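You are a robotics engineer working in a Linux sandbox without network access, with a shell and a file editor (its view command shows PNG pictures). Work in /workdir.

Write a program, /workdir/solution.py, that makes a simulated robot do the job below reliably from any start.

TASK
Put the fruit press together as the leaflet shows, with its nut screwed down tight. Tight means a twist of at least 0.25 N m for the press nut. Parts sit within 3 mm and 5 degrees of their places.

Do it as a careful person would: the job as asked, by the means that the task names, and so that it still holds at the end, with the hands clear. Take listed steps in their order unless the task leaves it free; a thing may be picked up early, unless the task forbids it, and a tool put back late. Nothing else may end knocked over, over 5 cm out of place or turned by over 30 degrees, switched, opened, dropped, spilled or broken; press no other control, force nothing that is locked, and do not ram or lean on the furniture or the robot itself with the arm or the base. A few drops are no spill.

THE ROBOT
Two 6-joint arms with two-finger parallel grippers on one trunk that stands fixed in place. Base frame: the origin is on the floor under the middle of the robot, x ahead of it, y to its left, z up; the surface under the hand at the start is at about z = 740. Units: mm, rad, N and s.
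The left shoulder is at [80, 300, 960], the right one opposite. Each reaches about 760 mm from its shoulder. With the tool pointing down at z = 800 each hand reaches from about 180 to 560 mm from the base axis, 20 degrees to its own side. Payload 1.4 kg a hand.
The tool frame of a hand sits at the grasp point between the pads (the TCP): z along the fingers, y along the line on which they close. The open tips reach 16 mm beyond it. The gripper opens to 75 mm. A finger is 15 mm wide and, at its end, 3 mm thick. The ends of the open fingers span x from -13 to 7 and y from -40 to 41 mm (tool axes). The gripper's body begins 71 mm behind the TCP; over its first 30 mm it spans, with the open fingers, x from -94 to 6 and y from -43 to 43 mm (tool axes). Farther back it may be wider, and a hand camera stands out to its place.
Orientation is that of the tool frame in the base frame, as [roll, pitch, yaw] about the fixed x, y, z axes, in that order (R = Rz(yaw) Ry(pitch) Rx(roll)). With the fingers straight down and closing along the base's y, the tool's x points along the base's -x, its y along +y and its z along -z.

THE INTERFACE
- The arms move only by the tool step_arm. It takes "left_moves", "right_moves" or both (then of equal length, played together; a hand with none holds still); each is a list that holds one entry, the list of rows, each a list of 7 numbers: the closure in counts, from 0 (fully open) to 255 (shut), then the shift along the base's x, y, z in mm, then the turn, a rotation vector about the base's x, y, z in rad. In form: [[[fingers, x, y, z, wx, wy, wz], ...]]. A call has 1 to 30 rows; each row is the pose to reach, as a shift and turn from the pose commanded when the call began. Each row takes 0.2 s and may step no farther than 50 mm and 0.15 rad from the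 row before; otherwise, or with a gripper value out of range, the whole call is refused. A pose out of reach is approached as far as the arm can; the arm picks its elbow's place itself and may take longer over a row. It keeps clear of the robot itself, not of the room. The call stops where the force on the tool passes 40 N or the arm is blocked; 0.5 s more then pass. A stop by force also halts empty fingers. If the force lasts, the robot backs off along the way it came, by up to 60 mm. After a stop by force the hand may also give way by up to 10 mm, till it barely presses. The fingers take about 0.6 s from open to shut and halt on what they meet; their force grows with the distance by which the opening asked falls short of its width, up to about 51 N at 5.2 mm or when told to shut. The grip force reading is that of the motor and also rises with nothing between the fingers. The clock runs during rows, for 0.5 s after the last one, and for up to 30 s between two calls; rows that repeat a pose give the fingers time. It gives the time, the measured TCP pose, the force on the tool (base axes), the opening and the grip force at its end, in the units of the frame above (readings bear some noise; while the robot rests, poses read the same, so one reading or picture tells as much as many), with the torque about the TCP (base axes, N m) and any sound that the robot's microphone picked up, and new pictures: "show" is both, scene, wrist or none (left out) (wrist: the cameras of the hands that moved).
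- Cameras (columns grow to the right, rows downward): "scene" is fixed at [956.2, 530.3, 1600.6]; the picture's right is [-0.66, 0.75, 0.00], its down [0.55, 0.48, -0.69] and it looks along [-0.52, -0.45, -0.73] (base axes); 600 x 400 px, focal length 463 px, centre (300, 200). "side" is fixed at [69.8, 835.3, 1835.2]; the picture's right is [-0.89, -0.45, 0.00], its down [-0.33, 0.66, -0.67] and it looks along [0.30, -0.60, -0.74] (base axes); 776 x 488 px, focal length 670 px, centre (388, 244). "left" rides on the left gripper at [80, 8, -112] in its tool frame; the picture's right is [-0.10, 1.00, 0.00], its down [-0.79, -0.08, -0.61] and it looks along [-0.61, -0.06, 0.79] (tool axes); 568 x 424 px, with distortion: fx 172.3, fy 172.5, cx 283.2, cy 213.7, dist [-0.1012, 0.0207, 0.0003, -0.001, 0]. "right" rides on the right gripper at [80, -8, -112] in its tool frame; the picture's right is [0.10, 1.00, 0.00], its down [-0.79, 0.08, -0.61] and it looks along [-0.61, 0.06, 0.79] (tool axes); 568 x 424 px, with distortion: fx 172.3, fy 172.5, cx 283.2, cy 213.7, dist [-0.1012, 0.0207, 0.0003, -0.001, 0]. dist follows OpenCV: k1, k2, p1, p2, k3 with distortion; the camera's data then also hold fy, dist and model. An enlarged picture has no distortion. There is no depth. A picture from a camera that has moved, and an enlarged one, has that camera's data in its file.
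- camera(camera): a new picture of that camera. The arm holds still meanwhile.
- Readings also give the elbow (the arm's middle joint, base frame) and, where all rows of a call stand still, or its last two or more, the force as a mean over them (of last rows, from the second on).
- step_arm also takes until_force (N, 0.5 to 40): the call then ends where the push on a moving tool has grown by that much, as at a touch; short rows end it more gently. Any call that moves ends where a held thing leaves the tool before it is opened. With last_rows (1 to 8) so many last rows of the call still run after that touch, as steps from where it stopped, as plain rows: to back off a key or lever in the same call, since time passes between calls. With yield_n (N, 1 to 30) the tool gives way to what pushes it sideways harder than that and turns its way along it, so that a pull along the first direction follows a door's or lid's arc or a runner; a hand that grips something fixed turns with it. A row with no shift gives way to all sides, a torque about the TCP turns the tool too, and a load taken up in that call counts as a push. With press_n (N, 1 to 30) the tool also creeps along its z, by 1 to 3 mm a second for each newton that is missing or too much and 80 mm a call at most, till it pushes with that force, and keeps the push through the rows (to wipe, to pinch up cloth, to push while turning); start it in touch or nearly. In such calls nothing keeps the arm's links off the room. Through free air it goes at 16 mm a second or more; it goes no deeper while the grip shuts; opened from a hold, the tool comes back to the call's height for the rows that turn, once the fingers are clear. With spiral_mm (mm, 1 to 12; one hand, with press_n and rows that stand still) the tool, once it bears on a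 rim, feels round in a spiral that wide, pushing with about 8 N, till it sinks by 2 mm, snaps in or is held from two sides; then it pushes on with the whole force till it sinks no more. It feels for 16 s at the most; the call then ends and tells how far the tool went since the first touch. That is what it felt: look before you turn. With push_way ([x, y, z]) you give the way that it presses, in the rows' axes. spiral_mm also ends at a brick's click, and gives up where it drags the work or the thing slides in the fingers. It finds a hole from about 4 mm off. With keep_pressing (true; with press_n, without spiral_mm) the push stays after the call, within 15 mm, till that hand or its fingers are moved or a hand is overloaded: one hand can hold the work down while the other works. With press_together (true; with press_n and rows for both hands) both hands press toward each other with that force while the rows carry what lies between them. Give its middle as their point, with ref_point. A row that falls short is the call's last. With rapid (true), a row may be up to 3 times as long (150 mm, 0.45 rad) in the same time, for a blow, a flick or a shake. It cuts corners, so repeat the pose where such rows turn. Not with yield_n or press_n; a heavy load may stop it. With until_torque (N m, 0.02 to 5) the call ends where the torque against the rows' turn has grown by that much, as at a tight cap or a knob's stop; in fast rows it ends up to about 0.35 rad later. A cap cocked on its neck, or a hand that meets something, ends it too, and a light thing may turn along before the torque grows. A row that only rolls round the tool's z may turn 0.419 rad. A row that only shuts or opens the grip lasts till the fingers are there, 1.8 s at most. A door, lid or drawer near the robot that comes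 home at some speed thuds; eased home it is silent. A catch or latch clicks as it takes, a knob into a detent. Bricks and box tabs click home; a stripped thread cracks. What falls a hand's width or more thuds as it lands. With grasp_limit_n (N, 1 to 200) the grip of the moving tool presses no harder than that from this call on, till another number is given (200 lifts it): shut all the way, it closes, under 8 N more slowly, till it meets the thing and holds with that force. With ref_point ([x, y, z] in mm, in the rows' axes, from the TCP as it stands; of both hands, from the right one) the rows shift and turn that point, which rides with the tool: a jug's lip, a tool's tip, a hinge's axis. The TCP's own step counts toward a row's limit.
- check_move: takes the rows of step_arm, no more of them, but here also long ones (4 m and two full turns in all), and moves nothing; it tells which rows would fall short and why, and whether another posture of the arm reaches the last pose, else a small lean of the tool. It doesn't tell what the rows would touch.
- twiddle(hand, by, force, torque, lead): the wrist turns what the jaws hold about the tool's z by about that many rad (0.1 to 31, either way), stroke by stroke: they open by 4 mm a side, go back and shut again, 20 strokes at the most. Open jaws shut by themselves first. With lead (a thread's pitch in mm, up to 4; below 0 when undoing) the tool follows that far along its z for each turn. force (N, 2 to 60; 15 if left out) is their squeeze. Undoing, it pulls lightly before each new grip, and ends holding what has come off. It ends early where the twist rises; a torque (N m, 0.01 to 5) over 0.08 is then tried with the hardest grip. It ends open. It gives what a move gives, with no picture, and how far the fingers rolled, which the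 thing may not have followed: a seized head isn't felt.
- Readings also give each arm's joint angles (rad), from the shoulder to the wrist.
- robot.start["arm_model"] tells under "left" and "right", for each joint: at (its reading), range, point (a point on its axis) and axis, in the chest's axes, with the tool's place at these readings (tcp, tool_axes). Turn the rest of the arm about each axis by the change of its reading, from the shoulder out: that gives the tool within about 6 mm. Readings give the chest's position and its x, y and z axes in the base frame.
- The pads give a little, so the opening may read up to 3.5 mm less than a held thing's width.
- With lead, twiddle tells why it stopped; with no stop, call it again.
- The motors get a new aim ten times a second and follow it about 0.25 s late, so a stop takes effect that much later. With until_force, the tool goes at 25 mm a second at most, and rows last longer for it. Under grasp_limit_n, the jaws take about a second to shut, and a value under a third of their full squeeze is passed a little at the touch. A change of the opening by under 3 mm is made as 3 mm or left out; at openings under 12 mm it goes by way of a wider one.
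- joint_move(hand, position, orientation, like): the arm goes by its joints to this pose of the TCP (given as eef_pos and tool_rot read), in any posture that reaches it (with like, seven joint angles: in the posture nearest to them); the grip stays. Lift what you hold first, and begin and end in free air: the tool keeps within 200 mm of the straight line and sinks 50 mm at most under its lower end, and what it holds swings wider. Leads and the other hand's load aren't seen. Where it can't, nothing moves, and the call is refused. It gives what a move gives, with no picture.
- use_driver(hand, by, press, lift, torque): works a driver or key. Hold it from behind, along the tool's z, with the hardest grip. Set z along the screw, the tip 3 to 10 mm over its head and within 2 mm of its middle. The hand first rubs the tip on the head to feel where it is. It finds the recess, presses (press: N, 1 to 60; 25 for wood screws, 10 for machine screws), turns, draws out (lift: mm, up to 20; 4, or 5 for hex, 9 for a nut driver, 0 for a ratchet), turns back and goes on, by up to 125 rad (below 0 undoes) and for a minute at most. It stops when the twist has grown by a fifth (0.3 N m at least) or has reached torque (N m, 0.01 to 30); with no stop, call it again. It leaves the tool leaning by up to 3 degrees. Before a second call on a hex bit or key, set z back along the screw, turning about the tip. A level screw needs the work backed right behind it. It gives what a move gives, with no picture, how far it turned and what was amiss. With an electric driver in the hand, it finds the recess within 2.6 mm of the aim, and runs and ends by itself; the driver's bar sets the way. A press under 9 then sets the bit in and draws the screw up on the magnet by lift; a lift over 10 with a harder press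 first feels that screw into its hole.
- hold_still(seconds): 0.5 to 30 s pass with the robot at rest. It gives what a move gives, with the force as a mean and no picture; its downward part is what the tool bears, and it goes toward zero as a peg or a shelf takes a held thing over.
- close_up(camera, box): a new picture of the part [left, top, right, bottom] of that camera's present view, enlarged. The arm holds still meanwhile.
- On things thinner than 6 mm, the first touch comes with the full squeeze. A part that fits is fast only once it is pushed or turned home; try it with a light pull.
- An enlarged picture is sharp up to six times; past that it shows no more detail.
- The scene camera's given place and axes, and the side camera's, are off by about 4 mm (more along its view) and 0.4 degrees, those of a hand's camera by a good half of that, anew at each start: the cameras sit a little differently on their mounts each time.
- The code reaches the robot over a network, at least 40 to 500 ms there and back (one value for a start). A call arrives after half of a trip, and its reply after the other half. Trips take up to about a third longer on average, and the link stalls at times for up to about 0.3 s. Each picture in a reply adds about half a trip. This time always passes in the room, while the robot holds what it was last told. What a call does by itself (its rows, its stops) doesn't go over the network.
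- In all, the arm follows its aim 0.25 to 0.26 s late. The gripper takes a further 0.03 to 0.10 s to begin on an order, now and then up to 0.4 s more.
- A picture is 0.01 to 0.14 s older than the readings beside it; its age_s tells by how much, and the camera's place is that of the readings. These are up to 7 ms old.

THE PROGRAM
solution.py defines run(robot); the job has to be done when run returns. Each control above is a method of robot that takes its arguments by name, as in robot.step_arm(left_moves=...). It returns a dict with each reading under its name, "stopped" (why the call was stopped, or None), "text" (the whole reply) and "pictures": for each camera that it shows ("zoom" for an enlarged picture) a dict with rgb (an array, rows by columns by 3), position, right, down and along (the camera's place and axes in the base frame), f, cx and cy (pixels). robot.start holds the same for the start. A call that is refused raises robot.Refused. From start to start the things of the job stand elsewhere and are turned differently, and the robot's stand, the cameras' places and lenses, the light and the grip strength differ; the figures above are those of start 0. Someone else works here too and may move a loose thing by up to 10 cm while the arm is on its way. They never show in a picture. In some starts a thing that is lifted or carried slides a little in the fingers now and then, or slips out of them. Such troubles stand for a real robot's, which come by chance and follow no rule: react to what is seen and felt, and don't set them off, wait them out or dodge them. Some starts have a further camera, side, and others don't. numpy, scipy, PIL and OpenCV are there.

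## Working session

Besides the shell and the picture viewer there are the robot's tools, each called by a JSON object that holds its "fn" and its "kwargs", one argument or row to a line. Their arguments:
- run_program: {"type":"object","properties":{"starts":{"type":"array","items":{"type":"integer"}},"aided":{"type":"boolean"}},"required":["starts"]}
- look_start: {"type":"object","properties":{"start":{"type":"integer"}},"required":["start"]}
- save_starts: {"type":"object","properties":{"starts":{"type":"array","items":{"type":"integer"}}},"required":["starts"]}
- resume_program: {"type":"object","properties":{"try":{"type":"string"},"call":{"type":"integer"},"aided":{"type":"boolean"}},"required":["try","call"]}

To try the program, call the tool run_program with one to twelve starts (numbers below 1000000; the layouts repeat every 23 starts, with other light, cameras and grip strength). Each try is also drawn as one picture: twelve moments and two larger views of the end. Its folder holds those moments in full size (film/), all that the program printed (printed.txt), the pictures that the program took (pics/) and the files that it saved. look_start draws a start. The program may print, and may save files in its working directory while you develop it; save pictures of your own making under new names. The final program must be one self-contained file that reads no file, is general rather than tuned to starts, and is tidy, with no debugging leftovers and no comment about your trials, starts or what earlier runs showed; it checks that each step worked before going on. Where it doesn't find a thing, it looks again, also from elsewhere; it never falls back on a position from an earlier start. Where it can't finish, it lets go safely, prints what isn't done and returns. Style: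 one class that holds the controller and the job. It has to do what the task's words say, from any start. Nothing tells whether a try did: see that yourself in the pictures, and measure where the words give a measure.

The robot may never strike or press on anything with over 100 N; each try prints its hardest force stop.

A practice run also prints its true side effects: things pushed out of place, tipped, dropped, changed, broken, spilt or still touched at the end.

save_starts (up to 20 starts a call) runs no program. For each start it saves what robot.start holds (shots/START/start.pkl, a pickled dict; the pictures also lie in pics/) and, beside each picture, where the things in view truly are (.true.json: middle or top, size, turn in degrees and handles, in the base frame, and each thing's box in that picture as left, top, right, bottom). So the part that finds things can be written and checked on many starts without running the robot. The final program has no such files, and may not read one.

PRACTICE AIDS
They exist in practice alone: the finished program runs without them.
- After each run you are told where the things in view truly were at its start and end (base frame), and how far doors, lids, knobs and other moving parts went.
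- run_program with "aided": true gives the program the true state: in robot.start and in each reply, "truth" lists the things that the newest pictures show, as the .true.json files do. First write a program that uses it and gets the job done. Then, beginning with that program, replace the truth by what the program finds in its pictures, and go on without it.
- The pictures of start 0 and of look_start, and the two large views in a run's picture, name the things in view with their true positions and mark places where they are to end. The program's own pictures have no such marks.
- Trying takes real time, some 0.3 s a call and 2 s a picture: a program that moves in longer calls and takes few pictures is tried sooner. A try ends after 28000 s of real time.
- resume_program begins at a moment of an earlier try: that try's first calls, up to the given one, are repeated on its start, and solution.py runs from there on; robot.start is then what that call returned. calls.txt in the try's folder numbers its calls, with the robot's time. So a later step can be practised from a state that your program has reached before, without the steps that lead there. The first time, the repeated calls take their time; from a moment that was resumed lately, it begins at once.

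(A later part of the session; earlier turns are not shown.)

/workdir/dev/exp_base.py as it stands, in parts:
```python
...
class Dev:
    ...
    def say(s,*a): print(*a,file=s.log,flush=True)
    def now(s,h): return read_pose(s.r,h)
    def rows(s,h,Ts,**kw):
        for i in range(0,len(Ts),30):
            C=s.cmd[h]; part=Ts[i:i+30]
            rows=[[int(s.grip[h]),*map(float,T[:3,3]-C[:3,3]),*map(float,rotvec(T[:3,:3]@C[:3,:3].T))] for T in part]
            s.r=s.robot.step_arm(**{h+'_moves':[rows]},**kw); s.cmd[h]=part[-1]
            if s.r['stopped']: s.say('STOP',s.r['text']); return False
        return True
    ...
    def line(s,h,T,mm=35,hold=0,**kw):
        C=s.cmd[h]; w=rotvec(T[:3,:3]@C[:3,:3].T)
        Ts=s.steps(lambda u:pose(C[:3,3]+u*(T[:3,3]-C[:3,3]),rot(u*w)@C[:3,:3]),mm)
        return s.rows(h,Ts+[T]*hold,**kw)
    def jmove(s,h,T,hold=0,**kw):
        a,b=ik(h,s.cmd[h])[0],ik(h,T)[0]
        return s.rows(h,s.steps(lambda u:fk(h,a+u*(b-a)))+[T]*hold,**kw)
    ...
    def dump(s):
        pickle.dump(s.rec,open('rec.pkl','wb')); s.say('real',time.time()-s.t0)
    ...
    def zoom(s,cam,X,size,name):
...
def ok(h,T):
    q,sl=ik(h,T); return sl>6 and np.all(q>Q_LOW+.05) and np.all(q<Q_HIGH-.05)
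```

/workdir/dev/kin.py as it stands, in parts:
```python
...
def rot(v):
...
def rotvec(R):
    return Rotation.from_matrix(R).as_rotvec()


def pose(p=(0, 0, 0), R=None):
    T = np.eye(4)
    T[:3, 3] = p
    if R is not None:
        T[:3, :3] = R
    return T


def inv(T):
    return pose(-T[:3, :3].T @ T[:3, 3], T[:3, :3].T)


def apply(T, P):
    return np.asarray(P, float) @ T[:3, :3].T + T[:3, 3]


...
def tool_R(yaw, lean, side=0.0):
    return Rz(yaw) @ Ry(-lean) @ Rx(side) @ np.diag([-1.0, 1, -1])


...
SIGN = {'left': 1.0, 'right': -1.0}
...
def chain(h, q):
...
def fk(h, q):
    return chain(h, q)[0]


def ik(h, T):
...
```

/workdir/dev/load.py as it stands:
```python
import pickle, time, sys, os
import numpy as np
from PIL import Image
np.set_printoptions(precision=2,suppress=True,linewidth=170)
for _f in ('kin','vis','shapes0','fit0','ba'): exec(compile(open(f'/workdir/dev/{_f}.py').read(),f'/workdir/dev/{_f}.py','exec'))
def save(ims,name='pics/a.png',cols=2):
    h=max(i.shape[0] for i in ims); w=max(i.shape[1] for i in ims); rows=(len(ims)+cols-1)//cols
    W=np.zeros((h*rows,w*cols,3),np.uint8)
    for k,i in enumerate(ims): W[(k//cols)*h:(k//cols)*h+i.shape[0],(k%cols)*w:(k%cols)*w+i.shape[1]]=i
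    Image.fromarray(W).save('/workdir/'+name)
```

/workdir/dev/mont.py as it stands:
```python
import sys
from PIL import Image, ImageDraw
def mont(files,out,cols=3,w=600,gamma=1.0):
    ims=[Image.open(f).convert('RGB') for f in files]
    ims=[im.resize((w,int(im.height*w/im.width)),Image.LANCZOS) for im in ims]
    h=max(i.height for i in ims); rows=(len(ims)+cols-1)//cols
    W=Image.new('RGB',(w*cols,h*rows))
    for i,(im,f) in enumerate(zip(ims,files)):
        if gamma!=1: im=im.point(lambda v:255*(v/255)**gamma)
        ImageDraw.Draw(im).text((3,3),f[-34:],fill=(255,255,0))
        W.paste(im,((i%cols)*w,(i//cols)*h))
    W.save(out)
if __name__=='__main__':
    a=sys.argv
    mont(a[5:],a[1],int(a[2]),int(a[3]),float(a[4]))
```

```bash
cd /workdir; cat > dev/t5.py <<'EOF'
exec(open('/workdir/dev/load.py').read())
from scipy.optimize import least_squares
data=pickle.load(open('/tmp/kin.pkl','rb'))
def grav(h,q):
    T,P,A=chain(h,q)
    ms=[(1.47,(P[1]+P[2])/2,1),(0.98,(P[2]+P[3])/2,2),(0.47,P[3]*.4+P[4]*.6,3),(0.4,P[4],4),(0.75,apply(T,[-44,0,-100]),5)]
    return np.array([sum(np.cross(c-P[j],[0,0,-9.81e-3*m])@A[j] for m,c,k in ms if k>=j) for j in range(6)])
def model(h,d,x,use):
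    dq=x[:6].copy()
    dq[1:]+=x[12:17]*d['g'][1:]
    dq+=x[17:23]*np.tanh((d['qc']-d['q'])/0.003)
    dq+=x[29:35]*(d['q']-np.radians([0,35,65,50,0,0]))
    q=ik(h,d['Tr'])[0]
    T=fk(h,q+dq)@d['M']@pose(x[6:9],rot(x[9:12]))
    c=np.array([520,-50,800.]); return pose(c+x[23:26],rot(x[26:29]))@pose(-c)@T
SIG=np.r_[[.05]*6,[2.5]*3,[.005]*3,[.01]*5,[.005]*6,[4,4,.5],[1e-3,1e-3,.005],[.03]*6]
for name,use in [('off+mount',range(12)),('+base',[*range(12),*range(23,29)]),('+base+grav',[*range(17),*range(23,29)]),('+base+back',[*range(12),*range(17,29)]),('+grav+back',range(29)),('all',range(35))]:
    use=list(use); print(name)
    for (s,h),ds in data.items():
        for d in ds: d['g']=grav(h,d['q'])
        def full(z): x=np.zeros(35); x[use]=z*SIG[use]; return x
        def err(x):
            out=[]
            for d in ds:
                C=model(h,d,x,use); Ct=d['Tt']@d['M']; B=np.array([520,-50,800.])
                out.append(np.r_[apply(Ct@inv(C),B)-B,np.degrees(rotvec(Ct[:3,:3]@C[:3,:3].T))])
            return np.array(out)
        r=least_squares(lambda z:np.r_[(err(full(z))/[.3,.3,.3,.1,.1,.1]).ravel(),z],np.zeros(len(use)),loss='soft_l1'); x=full(r.x)
        print('  ',s,h,'rms',np.sqrt((err(x)**2).mean(0)),'dq',np.degrees(x[:6]).round(1),'mnt',x[6:9].round(1),np.degrees(x[9:12]).round(1), *(['g',np.degrees(x[12:17]),'bl',np.degrees(x[17:23]),'B',x[23:26].round(1)] if name=='+grav+back' else []))
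print(grav('left',np.radians([0,35,65,50,20,30])))
EOF
python3 dev/t5.py
```

```text
off+mount
   0 right rms [0.82 1.43 0.95 0.09 0.1  0.18] dq [-1.   0.6  0.1  1.7  0.5 -0.9] mnt [2.  2.  1.9] [0.5 0.8 0.2]
   0 left rms [1.28 2.08 0.87 0.12 0.09 0.18] dq [ 0.4  1.5 -1.2  2.9  0.2 -1.2] mnt [-0.6  3.8  5.9] [ 0.3 -0.1 -0.1]
   3 right rms [1.47 2.42 1.32 0.18 0.15 0.19] dq [ 0.3  1.3 -0.8  1.4 -2.6 -3. ] mnt [-1.1  4.3  7.8] [0.7 0.1 0.2]
   3 left rms [1.1  1.79 1.   0.16 0.13 0.2 ] dq [0.5 0.2 0.2 0.7 0.9 5.1] mnt [ 0.2  1.4 -7.2] [ 0.2 -0.3 -0.3]
   12 right rms [0.99 2.15 1.72 0.27 0.29 0.16] dq [ 1.5 -1.4  1.8 -2.4 -2.7 -2.4] mnt [ 3.6 -1.9 -4. ] [-0.4 -0.9 -0.5]
   12 left rms [1.09 2.02 0.89 0.08 0.11 0.17] dq [ 0.6  1.4 -0.7  2.4  0.8  1.2] mnt [-0.   2.9 -1.8] [ 0.1 -0.6 -0.3]
+base
   0 right rms [0.43 1.18 0.51 0.08 0.07 0.14] dq [-0.7 -0.4  1.3  1.6  0.9 -1.2] mnt [ 2.5 -0.6  1.5] [0.3 0.3 0.1]
   0 left rms [0.97 1.33 0.51 0.09 0.07 0.18] dq [ 0.4  0.6 -0.   3.2 -0.5 -0.9] mnt [-1.1  2.8  3.1] [ 0.2 -0.   0. ]
   3 right rms [0.67 1.17 0.6  0.08 0.08 0.16] dq [ 0.4 -0.5  0.9  2.  -2.5 -3.1] mnt [-0.6 -1.7  7.1] [0.3 0.  0.1]
   3 left rms [0.92 1.17 0.53 0.11 0.07 0.17] dq [0.1 0.1 0.6 0.8 0.3 5.9] mnt [-0.5  2.9 -7. ] [0.2 0.  0. ]
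   12 right rms [0.54 1.   0.6  0.06 0.08 0.13] dq [ 0.5  0.2 -0.3 -2.  -2.2 -1.9] mnt [ 1.   1.2 -2.1] [ 0.1 -0.3 -0.2]
   12 left rms [0.87 1.25 0.54 0.1  0.05 0.15] dq [ 0.3  0.4 -0.3  3.1  0.2  1.7] mnt [-1.6 -3.5 -4.4] [-0.  -0.1  0. ]
+base+grav
   0 right rms [0.36 1.15 0.37 0.05 0.06 0.13] dq [-0.7 -1.2  0.9  1.7  0.9 -1.2] mnt [ 2.3 -1.   2.3] [0.2 0.4 0.1]
   0 left rms [0.94 1.22 0.42 0.07 0.08 0.15] dq [ 0.2 -0.9  1.7  3.  -0.4 -0.8] mnt [-0.9  2.7  3.5] [0.1 0.  0.1]
   3 right rms [0.6  1.09 0.45 0.06 0.09 0.15] dq [ 0.4 -1.4  1.2  1.9 -2.4 -3.1] mnt [-0.5 -2.2  7.6] [0.3 0.1 0.1]
   3 left rms [0.93 1.15 0.31 0.09 0.09 0.15] dq [-0.  -1.5  0.6  0.9  0.4  6. ] mnt [-0.4  2.3 -6.4] [0.2 0.1 0. ]
   12 right rms [0.43 0.96 0.3  0.06 0.1  0.12] dq [ 0.6 -1.1  0.3 -2.2 -2.3 -1.9] mnt [ 1.  -0.1 -1.4] [-0.1 -0.3 -0.2]
   12 left rms [0.75 1.21 0.48 0.08 0.06 0.13] dq [ 0.1 -0.7 -0.3  3.   0.1  1.8] mnt [-1.2 -3.4 -4.2] [-0.1  0.   0.1]
+base+back
   0 right rms [0.32 0.44 0.48 0.09 0.06 0.11] dq [-0.6  0.2  0.6  1.8  0.9 -1.3] mnt [2.6 0.5 0.4] [0.3 0.2 0.1]
   0 left rms [0.35 0.35 0.37 0.07 0.05 0.1 ] dq [ 0.3  1.  -0.4  3.  -0.3 -0.8] mnt [-2.   2.8  1.9] [0.1 0.  0.1]
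   3 right rms [0.24 0.56 0.37 0.07 0.05 0.09] dq [ 0.4  0.3  0.1  2.1 -2.5 -3.2] mnt [-0.5  0.7  5.5] [0.3 0.  0.1]
   3 left rms [0.35 0.3  0.38 0.08 0.07 0.1 ] dq [-0.   0.5  0.4  0.3  0.5  5.9] mnt [-0.6  4.1 -7.7] [ 0.2  0.  -0. ]
   12 right rms [0.27 0.57 0.43 0.07 0.06 0.09] dq [ 0.6  0.3 -0.5 -2.1 -2.2 -1.9] mnt [ 1.2  0.7 -3. ] [ 0.  -0.3 -0.2]
   12 left rms [0.38 0.44 0.44 0.09 0.05 0.09] dq [ 0.2  1.  -0.4  2.8  0.4  1.7] mnt [-1.2  0.3 -5.2] [-0.1 -0.1 -0. ]
+grav+back
   0 right rms [0.38 0.4  0.39 0.07 0.05 0.08] dq [-0.5  0.1 -0.4  2.1  0.9 -1.3] mnt [ 2.5 -0.4  1.3] [0.2 0.2 0.1] g [ 0.01  0.11  0.21  0.66 -0.  ] bl [-0.22  0.02  0.03 -0.   -0.1  -0.05] B [ 5.8 -3.  -0.1]
   0 left rms [0.28 0.29 0.35 0.04 0.06 0.05] dq [ 0.2  0.   0.3  2.9 -0.2 -0.8] mnt [-1.9  1.8  2.7] [-0.   0.   0.1] g [ 0.05 -0.05  0.27  1.09  0.  ] bl [-0.21 -0.05 -0.02 -0.02 -0.05 -0.04] B [10.2 -1.7  0. ]
   3 right rms [0.28 0.51 0.29 0.05 0.04 0.08] dq [ 0.4 -0.3  0.5  2.2 -2.4 -3.2] mnt [-0.5 -0.1  6.3] [0.1 0.  0. ] g [ 0.04 -0.05  0.26  0.99 -0.  ] bl [-0.19 -0.03  0.01 -0.02 -0.09 -0.04] B [10.3  3.7 -0.1]
   3 left rms [0.29 0.28 0.22 0.05 0.08 0.03] dq [ 0.  -0.3 -0.1  0.5  0.5  5.9] mnt [-0.6  2.2 -6.6] [ 0.  0. -0.] g [0.04 0.1  0.19 1.12 0.  ] bl [-0.2  -0.04 -0.01 -0.   -0.01 -0.02] B [4.2 5.3 0.1]
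   12 right rms [0.23 0.47 0.22 0.08 0.07 0.04] dq [ 0.6 -0.9  0.1 -2.2 -2.2 -1.9] mnt [ 1.3 -0.3 -2.3] [-0.1 -0.4 -0.2] g [ 0.07 -0.03  0.27  0.67  0.  ] bl [-0.17 -0.03 -0.01 -0.03 -0.08 -0.03] B [-9.4  1.4  0.2]
   12 left rms [0.34 0.36 0.29 0.04 0.04 0.06] dq [ 0.1 -0.   0.3  2.9  0.3  1.8] mnt [-0.9 -0.4 -4.6] [-0.2 -0.1 -0. ] g [ 0.05 -0.03 -0.01  0.88  0.  ] bl [-0.2  -0.06 -0.02 -0.03 -0.05 -0.04] B [10.5  1.5 -0.1]
all
   0 right rms [0.35 0.41 0.33 0.06 0.05 0.06] dq [-0.7  0.2 -0.1  2.3  0.9 -1.3] mnt [ 2.5 -0.9  1.5] [0.2 0.2 0.1]
   0 left rms [0.27 0.29 0.36 0.05 0.05 0.04] dq [ 0.2  1.  -0.4  3.4 -0.2 -0.8] mnt [-1.9  1.2  2.9] [-0.   0.   0.1]
   3 right rms [0.22 0.47 0.19 0.06 0.04 0.07] dq [ 0.6  1.4 -1.1  2.5 -2.4 -3.3] mnt [-0.6 -0.4  6.8] [ 0. -0.  0.]
   3 left rms [0.23 0.28 0.16 0.05 0.06 0.02] dq [ 0.1 -0.3  0.2  1.2  0.5  5.9] mnt [-0.4  1.5 -6.3] [-0.  0. -0.]
   12 right rms [0.22 0.44 0.19 0.07 0.05 0.05] dq [ 0.7  0.7 -1.2 -1.8 -2.2 -1.9] mnt [ 1.4 -0.5 -2.1] [-0.  -0.3 -0.2]
   12 left rms [0.34 0.35 0.27 0.04 0.04 0.06] dq [ 0.1  0.3 -0.1  2.9  0.2  1.8] mnt [-0.9 -0.8 -4.5] [-0.2 -0.1 -0. ]
[ 0.   10.91  5.96  0.75 -0.14  0.  ]
```

```bash
cd /workdir
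cat > dev/e2.py <<'EOF'
def run(robot):
    D=Dev(robot); T=robot.start['truth']; k=int([t for t in T if t['name']=='steel hoop'][0]['centre'][0])
    B={645:(518,-51),687:(521,-48),660:(520,-49)}[k]; B=np.array([*B,800.])
    px={645:[(277,256),(403,293)],687:[(393,220),(446,229)],660:[(391,229),(450,222)]}[k]
    p=robot.start['pictures']['scene']
    def back(u,v,z):
        d=p['along']+(u-p['cx'])/p['f']*p['right']+(v-p['cy'])/p['f']*p['down']; return p['position']+d*(z-p['position'][2])/d[2]
    strainer,nut=back(*px[0],765),back(*px[1],758); D.say(strainer,nut)
    park={h:pose([250,SIGN[h]*500,1000],tool_R(SIGN[h]*0.7,0.2)) for h in SIGN}
    for h in SIGN: D.line(h,park[h])
    for cam in('scene','side'):
        D.zoom(cam,strainer,100,cam+'_strainer'); D.zoom(cam,nut,100,cam+'_nut')
    def look(h,X,size,name,views,zmin):
        az=np.arctan2(X[1]-300*SIGN[h],X[0]-60)
        for i,(dy,lean,ang) in enumerate(views):
            R=tool_R(az+dy,lean); d=R@np.array([-np.sin(ang),0,np.cos(ang)])
            for dist in range(90,500,5):
                c=X-d*dist; P=c-R@np.array([80,8*SIGN[h],-112])
                if P[2]>zmin and c[2]>zmin: break
            if not ok(h,pose(P,R)): D.say('skip',name,i); continue
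            D.jmove(h,pose(P+[0,0,15],R)); D.line(h,pose(P,R)); D.zoom(h,X,size,f'{name}{i}')
    def C(name,i=0): return np.array([t for t in T if t['name']==name][i]['centre'])
    V=[(0,0.2,0.0),(0.9,0.4,0.25),(-0.9,0.4,0.25),(0,0.7,0.2)]
    h='right'
    look(h,B+[-15,-60,0],50,'pocket',V,925); look(h,B+[-115,0,0],50,'spout',V,925)
    look(h,C('half plate',1),130,'plate',V,875); look(h,C('press block',0),130,'block',V,880); look(h,C('oak stave',7),230,'rack',V,885)
    look(h,C('oak stave',7)+[0,0,20],70,'stave',V[1:3],885)
    # hysteresis
    T0=pose([470,-110,950],tool_R(0.6,0.5)); D.jmove(h,T0); q0=ik(h,T0)[0]
    for a in [*np.arange(0,1.6,.15),*np.arange(1.5,-1.6,-.15),*np.arange(-1.5,1.6,.3)]:
        D.rows(h,[fk(h,q0+np.radians(a)*np.array([.6,1,-1,1,1,1]))]); D.say('%.2f'%a,np.round(np.degrees(ik(h,D.now(h))[0]-q0)/[.6,1,-1,1,1,1],2),D.r[h+'_ft_force'])
    D.jmove(h,park[h])
    h='left'
    look(h,strainer,70,'strainer',V,885); look(h,nut,130,'nut',V,875); look(h,C('thrust collar'),80,'collar',V,880); look(h,C('steel hoop'),200,'hoop',[(0,.6,0.1),(0,1.0,0.3),(.7,.6,.3)],885)
    for h in SIGN:
        D.jmove(h,pose([400,SIGN[h]*480,900],tool_R(SIGN[h]*0.7,0.0)))
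        for g in (0,120,200,255):
            D.grip[h]=g; D.rows(h,[D.cmd[h]]*2); D.say(g,D.r[h+'_opening'],D.r[h+'_grasp_force'])
            D.zoom(h,apply(D.now(h),[-10,0,-15]),130,f'{h}_fing{g}')
            if g in(0,255):
                for cam in('scene','side'): D.zoom(cam,apply(D.now(h),[-20,0,-60]),260,f'{h}_{cam}_hand{g}')
    D.dump()
EOF
cat dev/kin.py dev/exp_base.py dev/e2.py > solution.py
```

```text
(no output)
```

{"fn": "run_program", "kwargs": {
  "starts": [0,3,12],
  "aided": true
}}

```text
start 0: the program ran to its end; ended at 271 s after 170 calls; force stops 0; side effects: none; picture: runs/005_start0/film.png
truly, at the start (base frame, mm): oak stave middle [504.0, 329.0, 798.0], turned -90.0 degrees; oak stave middle [504.0, 287.0, 798.0], turned -90.0 degrees; oak stave middle [504.0, 245.0, 798.0], turned -90.0 degrees; oak stave middle [504.0, 203.0, 798.0], turned -90.0 degrees; oak stave middle [504.0, 161.0, 798.0], turned -90.0 degrees; oak stave middle [530.0, -174.0, 798.0], turned -96.0 degrees; oak stave middle [526.0, -216.0, 798.0], turned -96.0 degrees; oak stave middle [522.0, -257.0, 798.0], turned -96.0 degrees; oak stave middle [518.0, -299.0, 798.0], turned -96.0 degrees; oak stave middle [513.0, -341.0, 798.0], turned -96.0 degrees; steel hoop middle [645.0, 303.0, 751.0], turned -83.0 degrees; half plate middle [390.0, -110.0, 761.0], turned -117.0 degrees; press block middle [621.0, -247.0, 773.0], turned -86.0 degrees; half plate middle [375.0, -368.0, 761.0], turned -88.0 degrees; press block middle [625.0, -346.0, 773.0], turned -74.0 degrees; thrust collar middle [372.0, 59.0, 748.0], turned -102.0 degrees
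truly, at the end (base frame, mm): oak stave middle [504.0, 329.0, 798.0], turned -90.0 degrees; oak stave middle [504.0, 287.0, 798.0], turned -90.0 degrees; oak stave middle [504.0, 245.0, 798.0], turned -90.0 degrees; oak stave middle [504.0, 203.0, 798.0], turned -90.0 degrees; oak stave middle [504.0, 161.0, 798.0], turned -90.0 degrees; oak stave middle [530.0, -174.0, 798.0], turned -96.0 degrees; oak stave middle [526.0, -216.0, 798.0], turned -96.0 degrees; oak stave middle [522.0, -257.0, 798.0], turned -96.0 degrees; oak stave middle [518.0, -299.0, 798.0], turned -96.0 degrees; oak stave middle [513.0, -341.0, 798.0], turned -96.0 degrees; steel hoop middle [645.0, 303.0, 751.0], turned -83.0 degrees; half plate middle [390.0, -110.0, 761.0], turned -117.0 degrees; press block middle [621.0, -247.0, 773.0], turned -86.0 degrees; half plate middle [375.0, -368.0, 761.0], turned -88.0 degrees; press block middle [625.0, -346.0, 773.0], turned -74.0 degrees; thrust collar middle [372.0, 59.0, 748.0], turned -102.0 degrees

start 3: the program ran to its end; ended at 287 s after 182 calls; force stops 0; side effects: none; picture: runs/005_start3/film.png
truly, at the start (base frame, mm): oak stave middle [518.0, 325.0, 798.0], turned -91.0 degrees; oak stave middle [517.0, 284.0, 798.0], turned -91.0 degrees; oak stave middle [516.0, 242.0, 798.0], turned -91.0 degrees; oak stave middle [515.0, 200.0, 798.0], turned -91.0 degrees; oak stave middle [514.0, 158.0, 798.0], turned -91.0 degrees; oak stave middle [486.0, -232.0, 798.0], turned -86.0 degrees; oak stave middle [488.0, -274.0, 798.0], turned -86.0 degrees; oak stave middle [491.0, -316.0, 798.0], turned -86.0 degrees; oak stave middle [494.0, -357.0, 798.0], turned -86.0 degrees; oak stave middle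 [496.0, -399.0, 798.0], turned -86.0 degrees; steel hoop middle [687.0, 285.0, 751.0], turned -85.0 degrees; half plate middle [387.0, -240.0, 761.0], turned -68.0 degrees; press block middle [590.0, -260.0, 773.0], turned -80.0 degrees; half plate middle [394.0, -419.0, 761.0], turned -72.0 degrees; press block middle [640.0, -332.0, 773.0], turned -119.0 degrees; thrust collar middle [380.0, 60.0, 748.0], turned -74.0 degrees
truly, at the end (base frame, mm): oak stave middle [518.0, 325.0, 798.0], turned -91.0 degrees; oak stave middle [517.0, 284.0, 798.0], turned -91.0 degrees; oak stave middle [516.0, 242.0, 798.0], turned -91.0 degrees; oak stave middle [515.0, 200.0, 798.0], turned -91.0 degrees; oak stave middle [514.0, 158.0, 798.0], turned -91.0 degrees; oak stave middle [486.0, -232.0, 798.0], turned -86.0 degrees; oak stave middle [488.0, -274.0, 798.0], turned -86.0 degrees; oak stave middle [491.0, -316.0, 798.0], turned -86.0 degrees; oak stave middle [494.0, -357.0, 798.0], turned -86.0 degrees; oak stave middle [496.0, -399.0, 798.0], turned -86.0 degrees; steel hoop middle [687.0, 285.0, 751.0], turned -85.0 degrees; half plate middle [387.0, -240.0, 761.0], turned -68.0 degrees; press block middle [590.0, -260.0, 773.0], turned -80.0 degrees; half plate middle [394.0, -419.0, 761.0], turned -72.0 degrees; press block middle [640.0, -332.0, 773.0], turned -119.0 degrees; thrust collar middle [380.0, 60.0, 748.0], turned -74.0 degrees

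start 12: the program ran to its end; ended at 283 s after 173 calls; force stops 0; side effects: none; picture: runs/005_start12/film.png
truly, at the start (base frame, mm): oak stave middle [509.0, 307.0, 798.0], turned -89.0 degrees; oak stave middle [510.0, 265.0, 798.0], turned -89.0 degrees; oak stave middle [511.0, 223.0, 798.0], turned -89.0 degrees; oak stave middle [511.0, 181.0, 798.0], turned -89.0 degrees; oak stave middle [512.0, 139.0, 798.0], turned -89.0 degrees; oak stave middle [527.0, -209.0, 798.0], turned -98.0 degrees; oak stave middle [522.0, -250.0, 798.0], turned -98.0 degrees; oak stave middle [516.0, -292.0, 798.0], turned -98.0 degrees; oak stave middle [510.0, -334.0, 798.0], turned -98.0 degrees; oak stave middle [505.0, -375.0, 798.0], turned -98.0 degrees; steel hoop middle [660.0, 284.0, 751.0], turned -100.0 degrees; half plate middle [377.0, -245.0, 761.0], turned -95.0 degrees; press block middle [651.0, -243.0, 773.0], turned -91.0 degrees; half plate middle [394.0, -399.0, 761.0], turned -118.0 degrees; press block middle [644.0, -338.0, 773.0], turned -93.0 degrees; thrust collar middle [384.0, 94.0, 748.0], turned -81.0 degrees
truly, at the end (base frame, mm): oak stave middle [509.0, 307.0, 798.0], turned -89.0 degrees; oak stave middle [510.0, 265.0, 798.0], turned -89.0 degrees; oak stave middle [511.0, 223.0, 798.0], turned -89.0 degrees; oak stave middle [511.0, 181.0, 798.0], turned -89.0 degrees; oak stave middle [512.0, 139.0, 798.0], turned -89.0 degrees; oak stave middle [527.0, -209.0, 798.0], turned -98.0 degrees; oak stave middle [522.0, -250.0, 798.0], turned -98.0 degrees; oak stave middle [516.0, -292.0, 798.0], turned -98.0 degrees; oak stave middle [510.0, -334.0, 798.0], turned -98.0 degrees; oak stave middle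 [505.0, -375.0, 798.0], turned -98.0 degrees; steel hoop middle [660.0, 284.0, 751.0], turned -100.0 degrees; half plate middle [377.0, -245.0, 761.0], turned -95.0 degrees; press block middle [651.0, -243.0, 773.0], turned -91.0 degrees; half plate middle [394.0, -399.0, 761.0], turned -118.0 degrees; press block middle [644.0, -338.0, 773.0], turned -93.0 degrees; thrust collar middle [384.0, 94.0, 748.0], turned -81.0 degrees
```

```bash
cd /workdir; cat runs/005_start12/log.txt; python3 dev/mont.py pics/a.png 3 568 0.7 runs/005_start12/{pocket0,pocket1,pocket3,spout0,spout1,spout3,strainer1,strainer2,strainer3}.png
```

```text
[440.68458351 203.19092607 765.        ] [396.05330131 348.01738261 758.        ]
skip pocket 0
skip block 0
skip block 1
skip block 2
skip rack 0
0.00 [-0.18  0.65  0.25  0.2  -0.21 -0.53] [2.2, 0.9, 1.2]
0.15 [ 0.21  0.6   0.22  0.21 -0.27 -0.23] [1.5, -0.2, -0.1]
0.30 [ 0.23  0.61  0.23  0.22 -0.28 -0.24] [1.4, 0.4, -0.4]
0.45 [0.27 0.74 0.48 0.77 0.21 0.08] [-3.0, -1.6, -0.3]
0.60 [0.33 0.62 0.33 0.62 0.24 0.09] [-1.1, -1.1, -0.6]
0.75 [0.42 0.72 0.45 0.72 0.68 0.4 ] [-2.4, -1.6, -1.6]
0.90 [0.62 0.67 0.54 0.86 0.67 0.5 ] [-2.4, -1.1, -1.1]
1.05 [0.74 0.67 0.65 0.87 0.76 0.83] [-2.0, -0.6, -0.2]
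1.20 [1.02 0.73 0.8  0.95 0.73 0.78] [-3.5, -2.0, -1.0]
1.35 [1.07 0.88 0.96 1.11 0.88 1.12] [-1.5, -1.2, -0.3]
1.50 [1.2  0.95 1.04 1.13 0.9  1.16] [-1.4, -1.0, -0.3]
1.50 [1.2  0.95 1.04 1.13 0.9  1.16] [-2.1, -1.1, -0.9]
1.35 [1.2  0.95 1.06 1.15 0.9  1.16] [-0.7, -0.4, -0.1]
1.20 [0.95 0.92 1.03 1.16 0.99 1.34] [-0.5, -0.7, -0.3]
1.05 [1.05 0.93 1.03 1.12 0.83 1.23] [-1.5, -0.5, -0.3]
0.90 [1.   0.92 1.04 1.14 0.82 1.01] [0.6, 0.1, 0.3]
0.75 [0.83 1.01 1.12 1.14 0.87 1.1 ] [-0.7, 0.3, -0.5]
0.60 [0.89 0.95 0.72 0.64 0.6  0.85] [-0.9, -0.4, 0.3]
0.45 [0.8  0.95 0.75 0.7  0.79 1.  ] [1.3, 1.5, 0.1]
0.30 [0.68 0.82 0.55 0.56 0.42 0.5 ] [1.1, -0.3, 0.3]
0.15 [0.62 0.81 0.54 0.56 0.41 0.48] [0.8, 1.2, -0.5]
0.00 [0.39 0.56 0.09 0.07 0.1  0.22] [1.9, 1.1, -0.5]
-0.15 [0.16 0.59 0.13 0.07 0.06 0.14] [2.0, 0.7, 0.9]
-0.30 [ 0.19  0.43 -0.07 -0.2  -0.34 -0.35] [1.2, 0.9, 0.8]
-0.45 [ 0.16  0.21 -0.24 -0.28 -0.43 -0.34] [0.8, 0.3, 0.0]
-0.60 [-0.04  0.29 -0.14 -0.26 -0.4  -0.29] [1.8, 0.8, -0.3]
-0.75 [-0.26 -0.09 -0.37 -0.57 -0.69 -0.46] [2.8, 1.9, 0.8]
-0.90 [-0.29 -0.09 -0.4  -0.59 -0.69 -0.45] [1.9, 1.3, 0.3]
-1.05 [-0.46 -0.03 -0.27 -0.45 -1.01 -0.8 ] [0.2, 0.5, -1.2]
-1.20 [-0.82 -0.69 -1.17 -1.09 -1.05 -0.99] [-1.8, -0.9, -1.5]
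-1.35 [-0.98 -0.7  -1.17 -1.1  -1.06 -1.01] [-0.2, 0.3, -1.0]
-1.50 [-1.01 -0.87 -1.27 -1.36 -1.43 -1.27] [3.1, 0.9, -0.3]
-1.50 [-1.03 -0.88 -1.3  -1.38 -1.42 -1.26] [2.1, 0.7, 0.5]
-1.20 [-1.   -0.81 -1.22 -0.83 -1.28 -1.13] [-1.7, -1.5, -1.6]
-0.90 [-0.84 -0.96 -1.43 -1.08 -1.04 -1.18] [0.8, -0.9, 0.5]
-0.60 [-0.67 -0.83 -0.98 -0.52 -0.85 -0.55] [-1.8, 0.1, -0.2]
-0.30 [-0.54 -0.91 -1.11 -0.58 -0.59 -0.52] [-3.9, -2.2, -1.0]
0.00 [-0.34 -0.41 -0.22 -0.05 -0.37 -0.16] [-2.5, -0.9, 0.2]
0.30 [ 0.03 -0.48 -0.34 -0.03  0.03  0.15] [-1.8, -1.4, -0.2]
0.60 [ 0.45 -0.15 -0.03  0.18  0.03  0.25] [-0.9, -0.4, -0.4]
0.90 [0.79 0.34 0.62 0.94 0.47 0.53] [-2.8, -0.6, -0.6]
1.20 [0.95 0.75 0.71 0.86 0.8  0.92] [-1.9, -0.7, -0.9]
1.50 [1.3  1.05 1.12 1.22 0.85 1.11] [-2.3, -0.8, -0.2]
0 75.1 0.1
120 40.1 0.1
200 16.0 0.0
255 0.0 44.7
0 75.1 0.1
120 40.1 0.1
200 16.0 0.1
255 0.0 44.2
real 378.58485174179077Traceback (most recent call last):
  File "/workdir/dev/mont.py", line 15, in <module>
    mont(a[5:],a[1],int(a[2]),int(a[3]),float(a[4]))
    ~~~~^^^^^^^^^^^^^^^^^^^^^^^^^^^^^^^^^^^^^^^^^^^^
  File "/workdir/dev/mont.py", line 4, in mont
    ims=[Image.open(f).convert('RGB') for f in files]
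         ~~~~~~~~~~^^^
    fp = builtins.open(filename, "rb")
FileNotFoundError: [Errno 2] No such file or directory: 'runs/005_start12/pocket0.png'
```

View /workdir/pics/a.png

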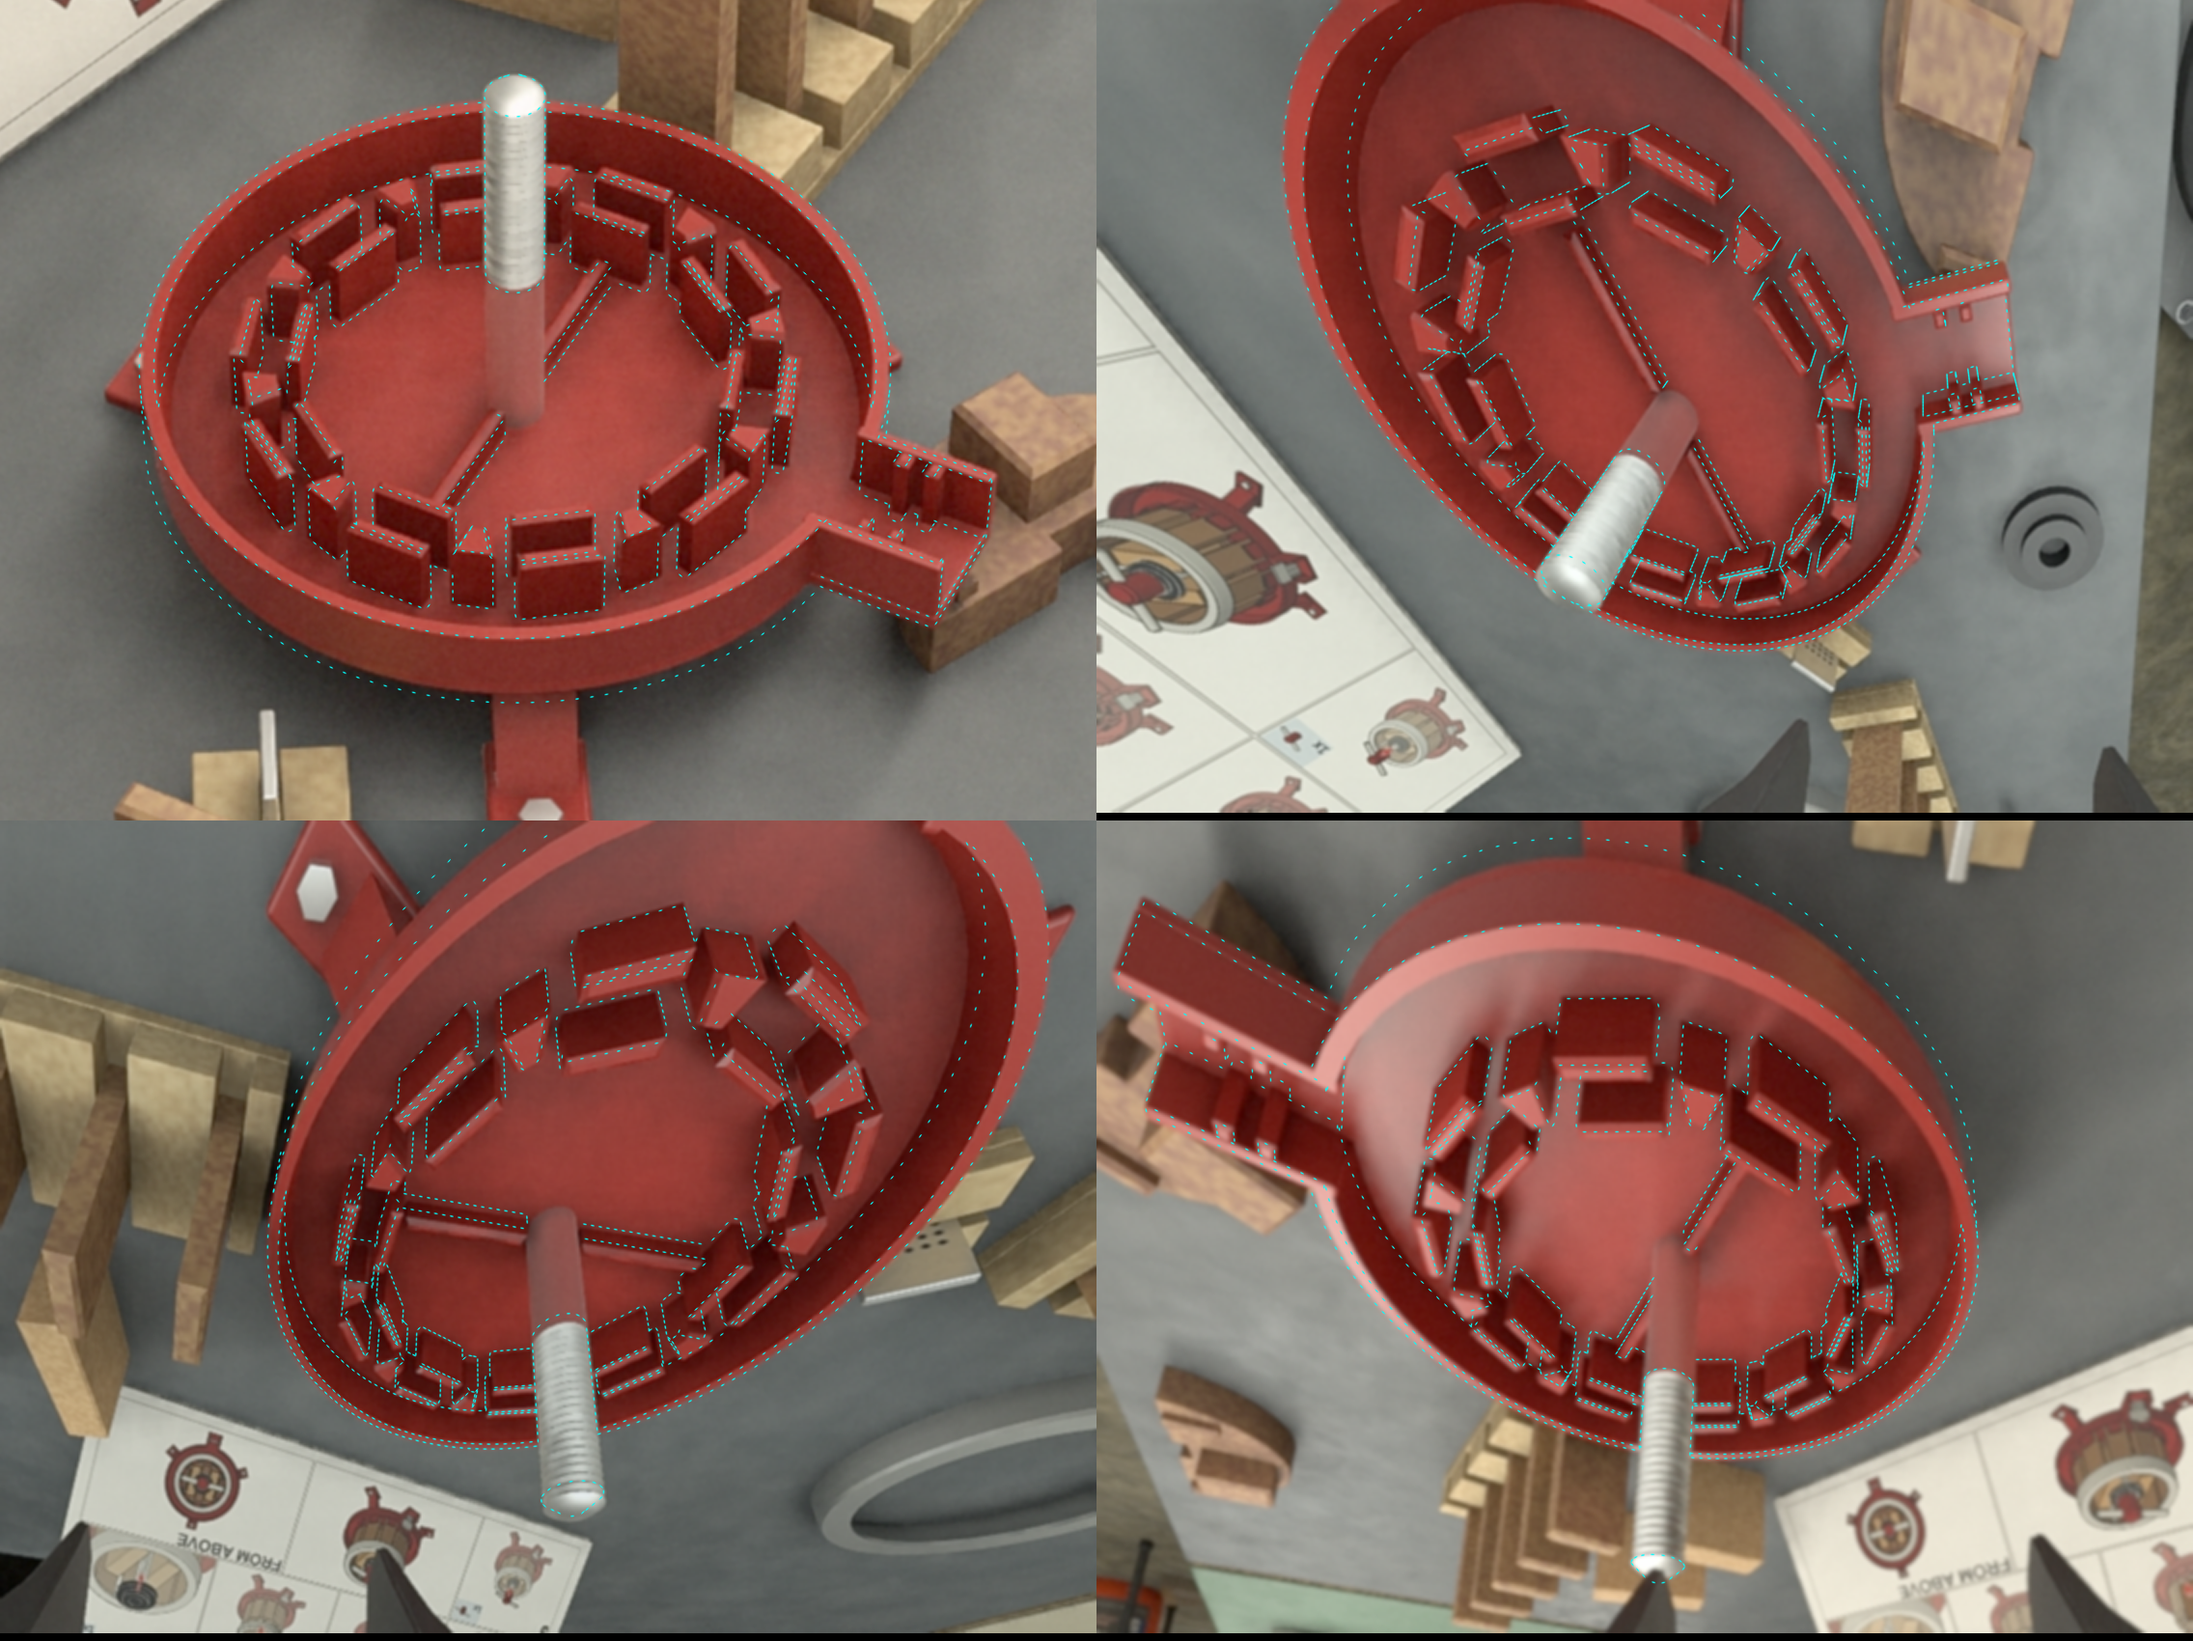

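```bash
cd /workdir; rm pics/*.png; sed -i 's/    ims=\[Image.open(f)/    import os; files=[f for f in files if os.path.exists(f)]\n    ims=[Image.open(f)/' dev/mont.py; python3 dev/mont.py pics/m1.png 3 520 0.7 runs/005_start12/{pocket1,pocket2,pocket3,spout0,spout1,spout3,strainer1,strainer2,strainer3}.png
```

```text
(no output)
```

View /workdir/pics/m1.png

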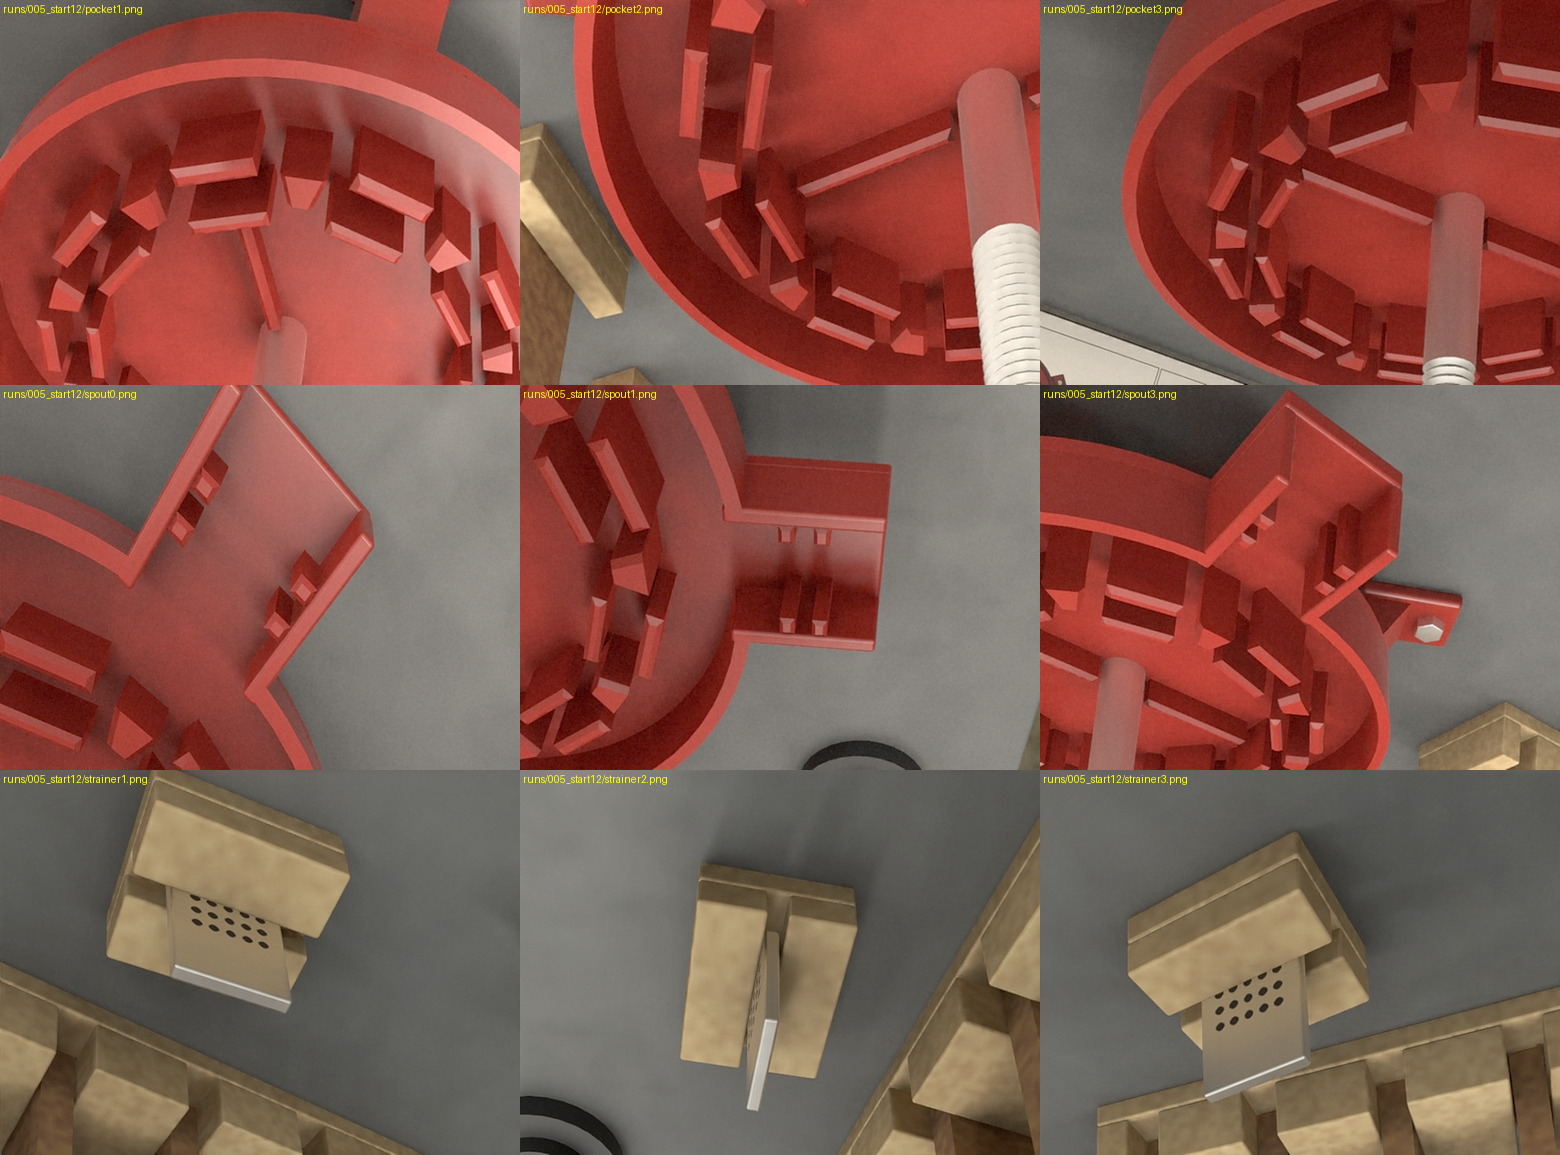

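```bash
cd /workdir; python3 dev/mont.py pics/m2.png 3 520 0.7 runs/005_start12/{plate1,plate3,block3,rack1,stave0,nut1,nut3,collar1,hoop1}.png;  python3 dev/mont.py pics/m3.png 3 520 0.45 runs/005_start12/{right_fing0,right_fing120,right_fing255,right_scene_hand0,left_scene_hand0,left_side_hand255}.png
```

```text
(no output)
```

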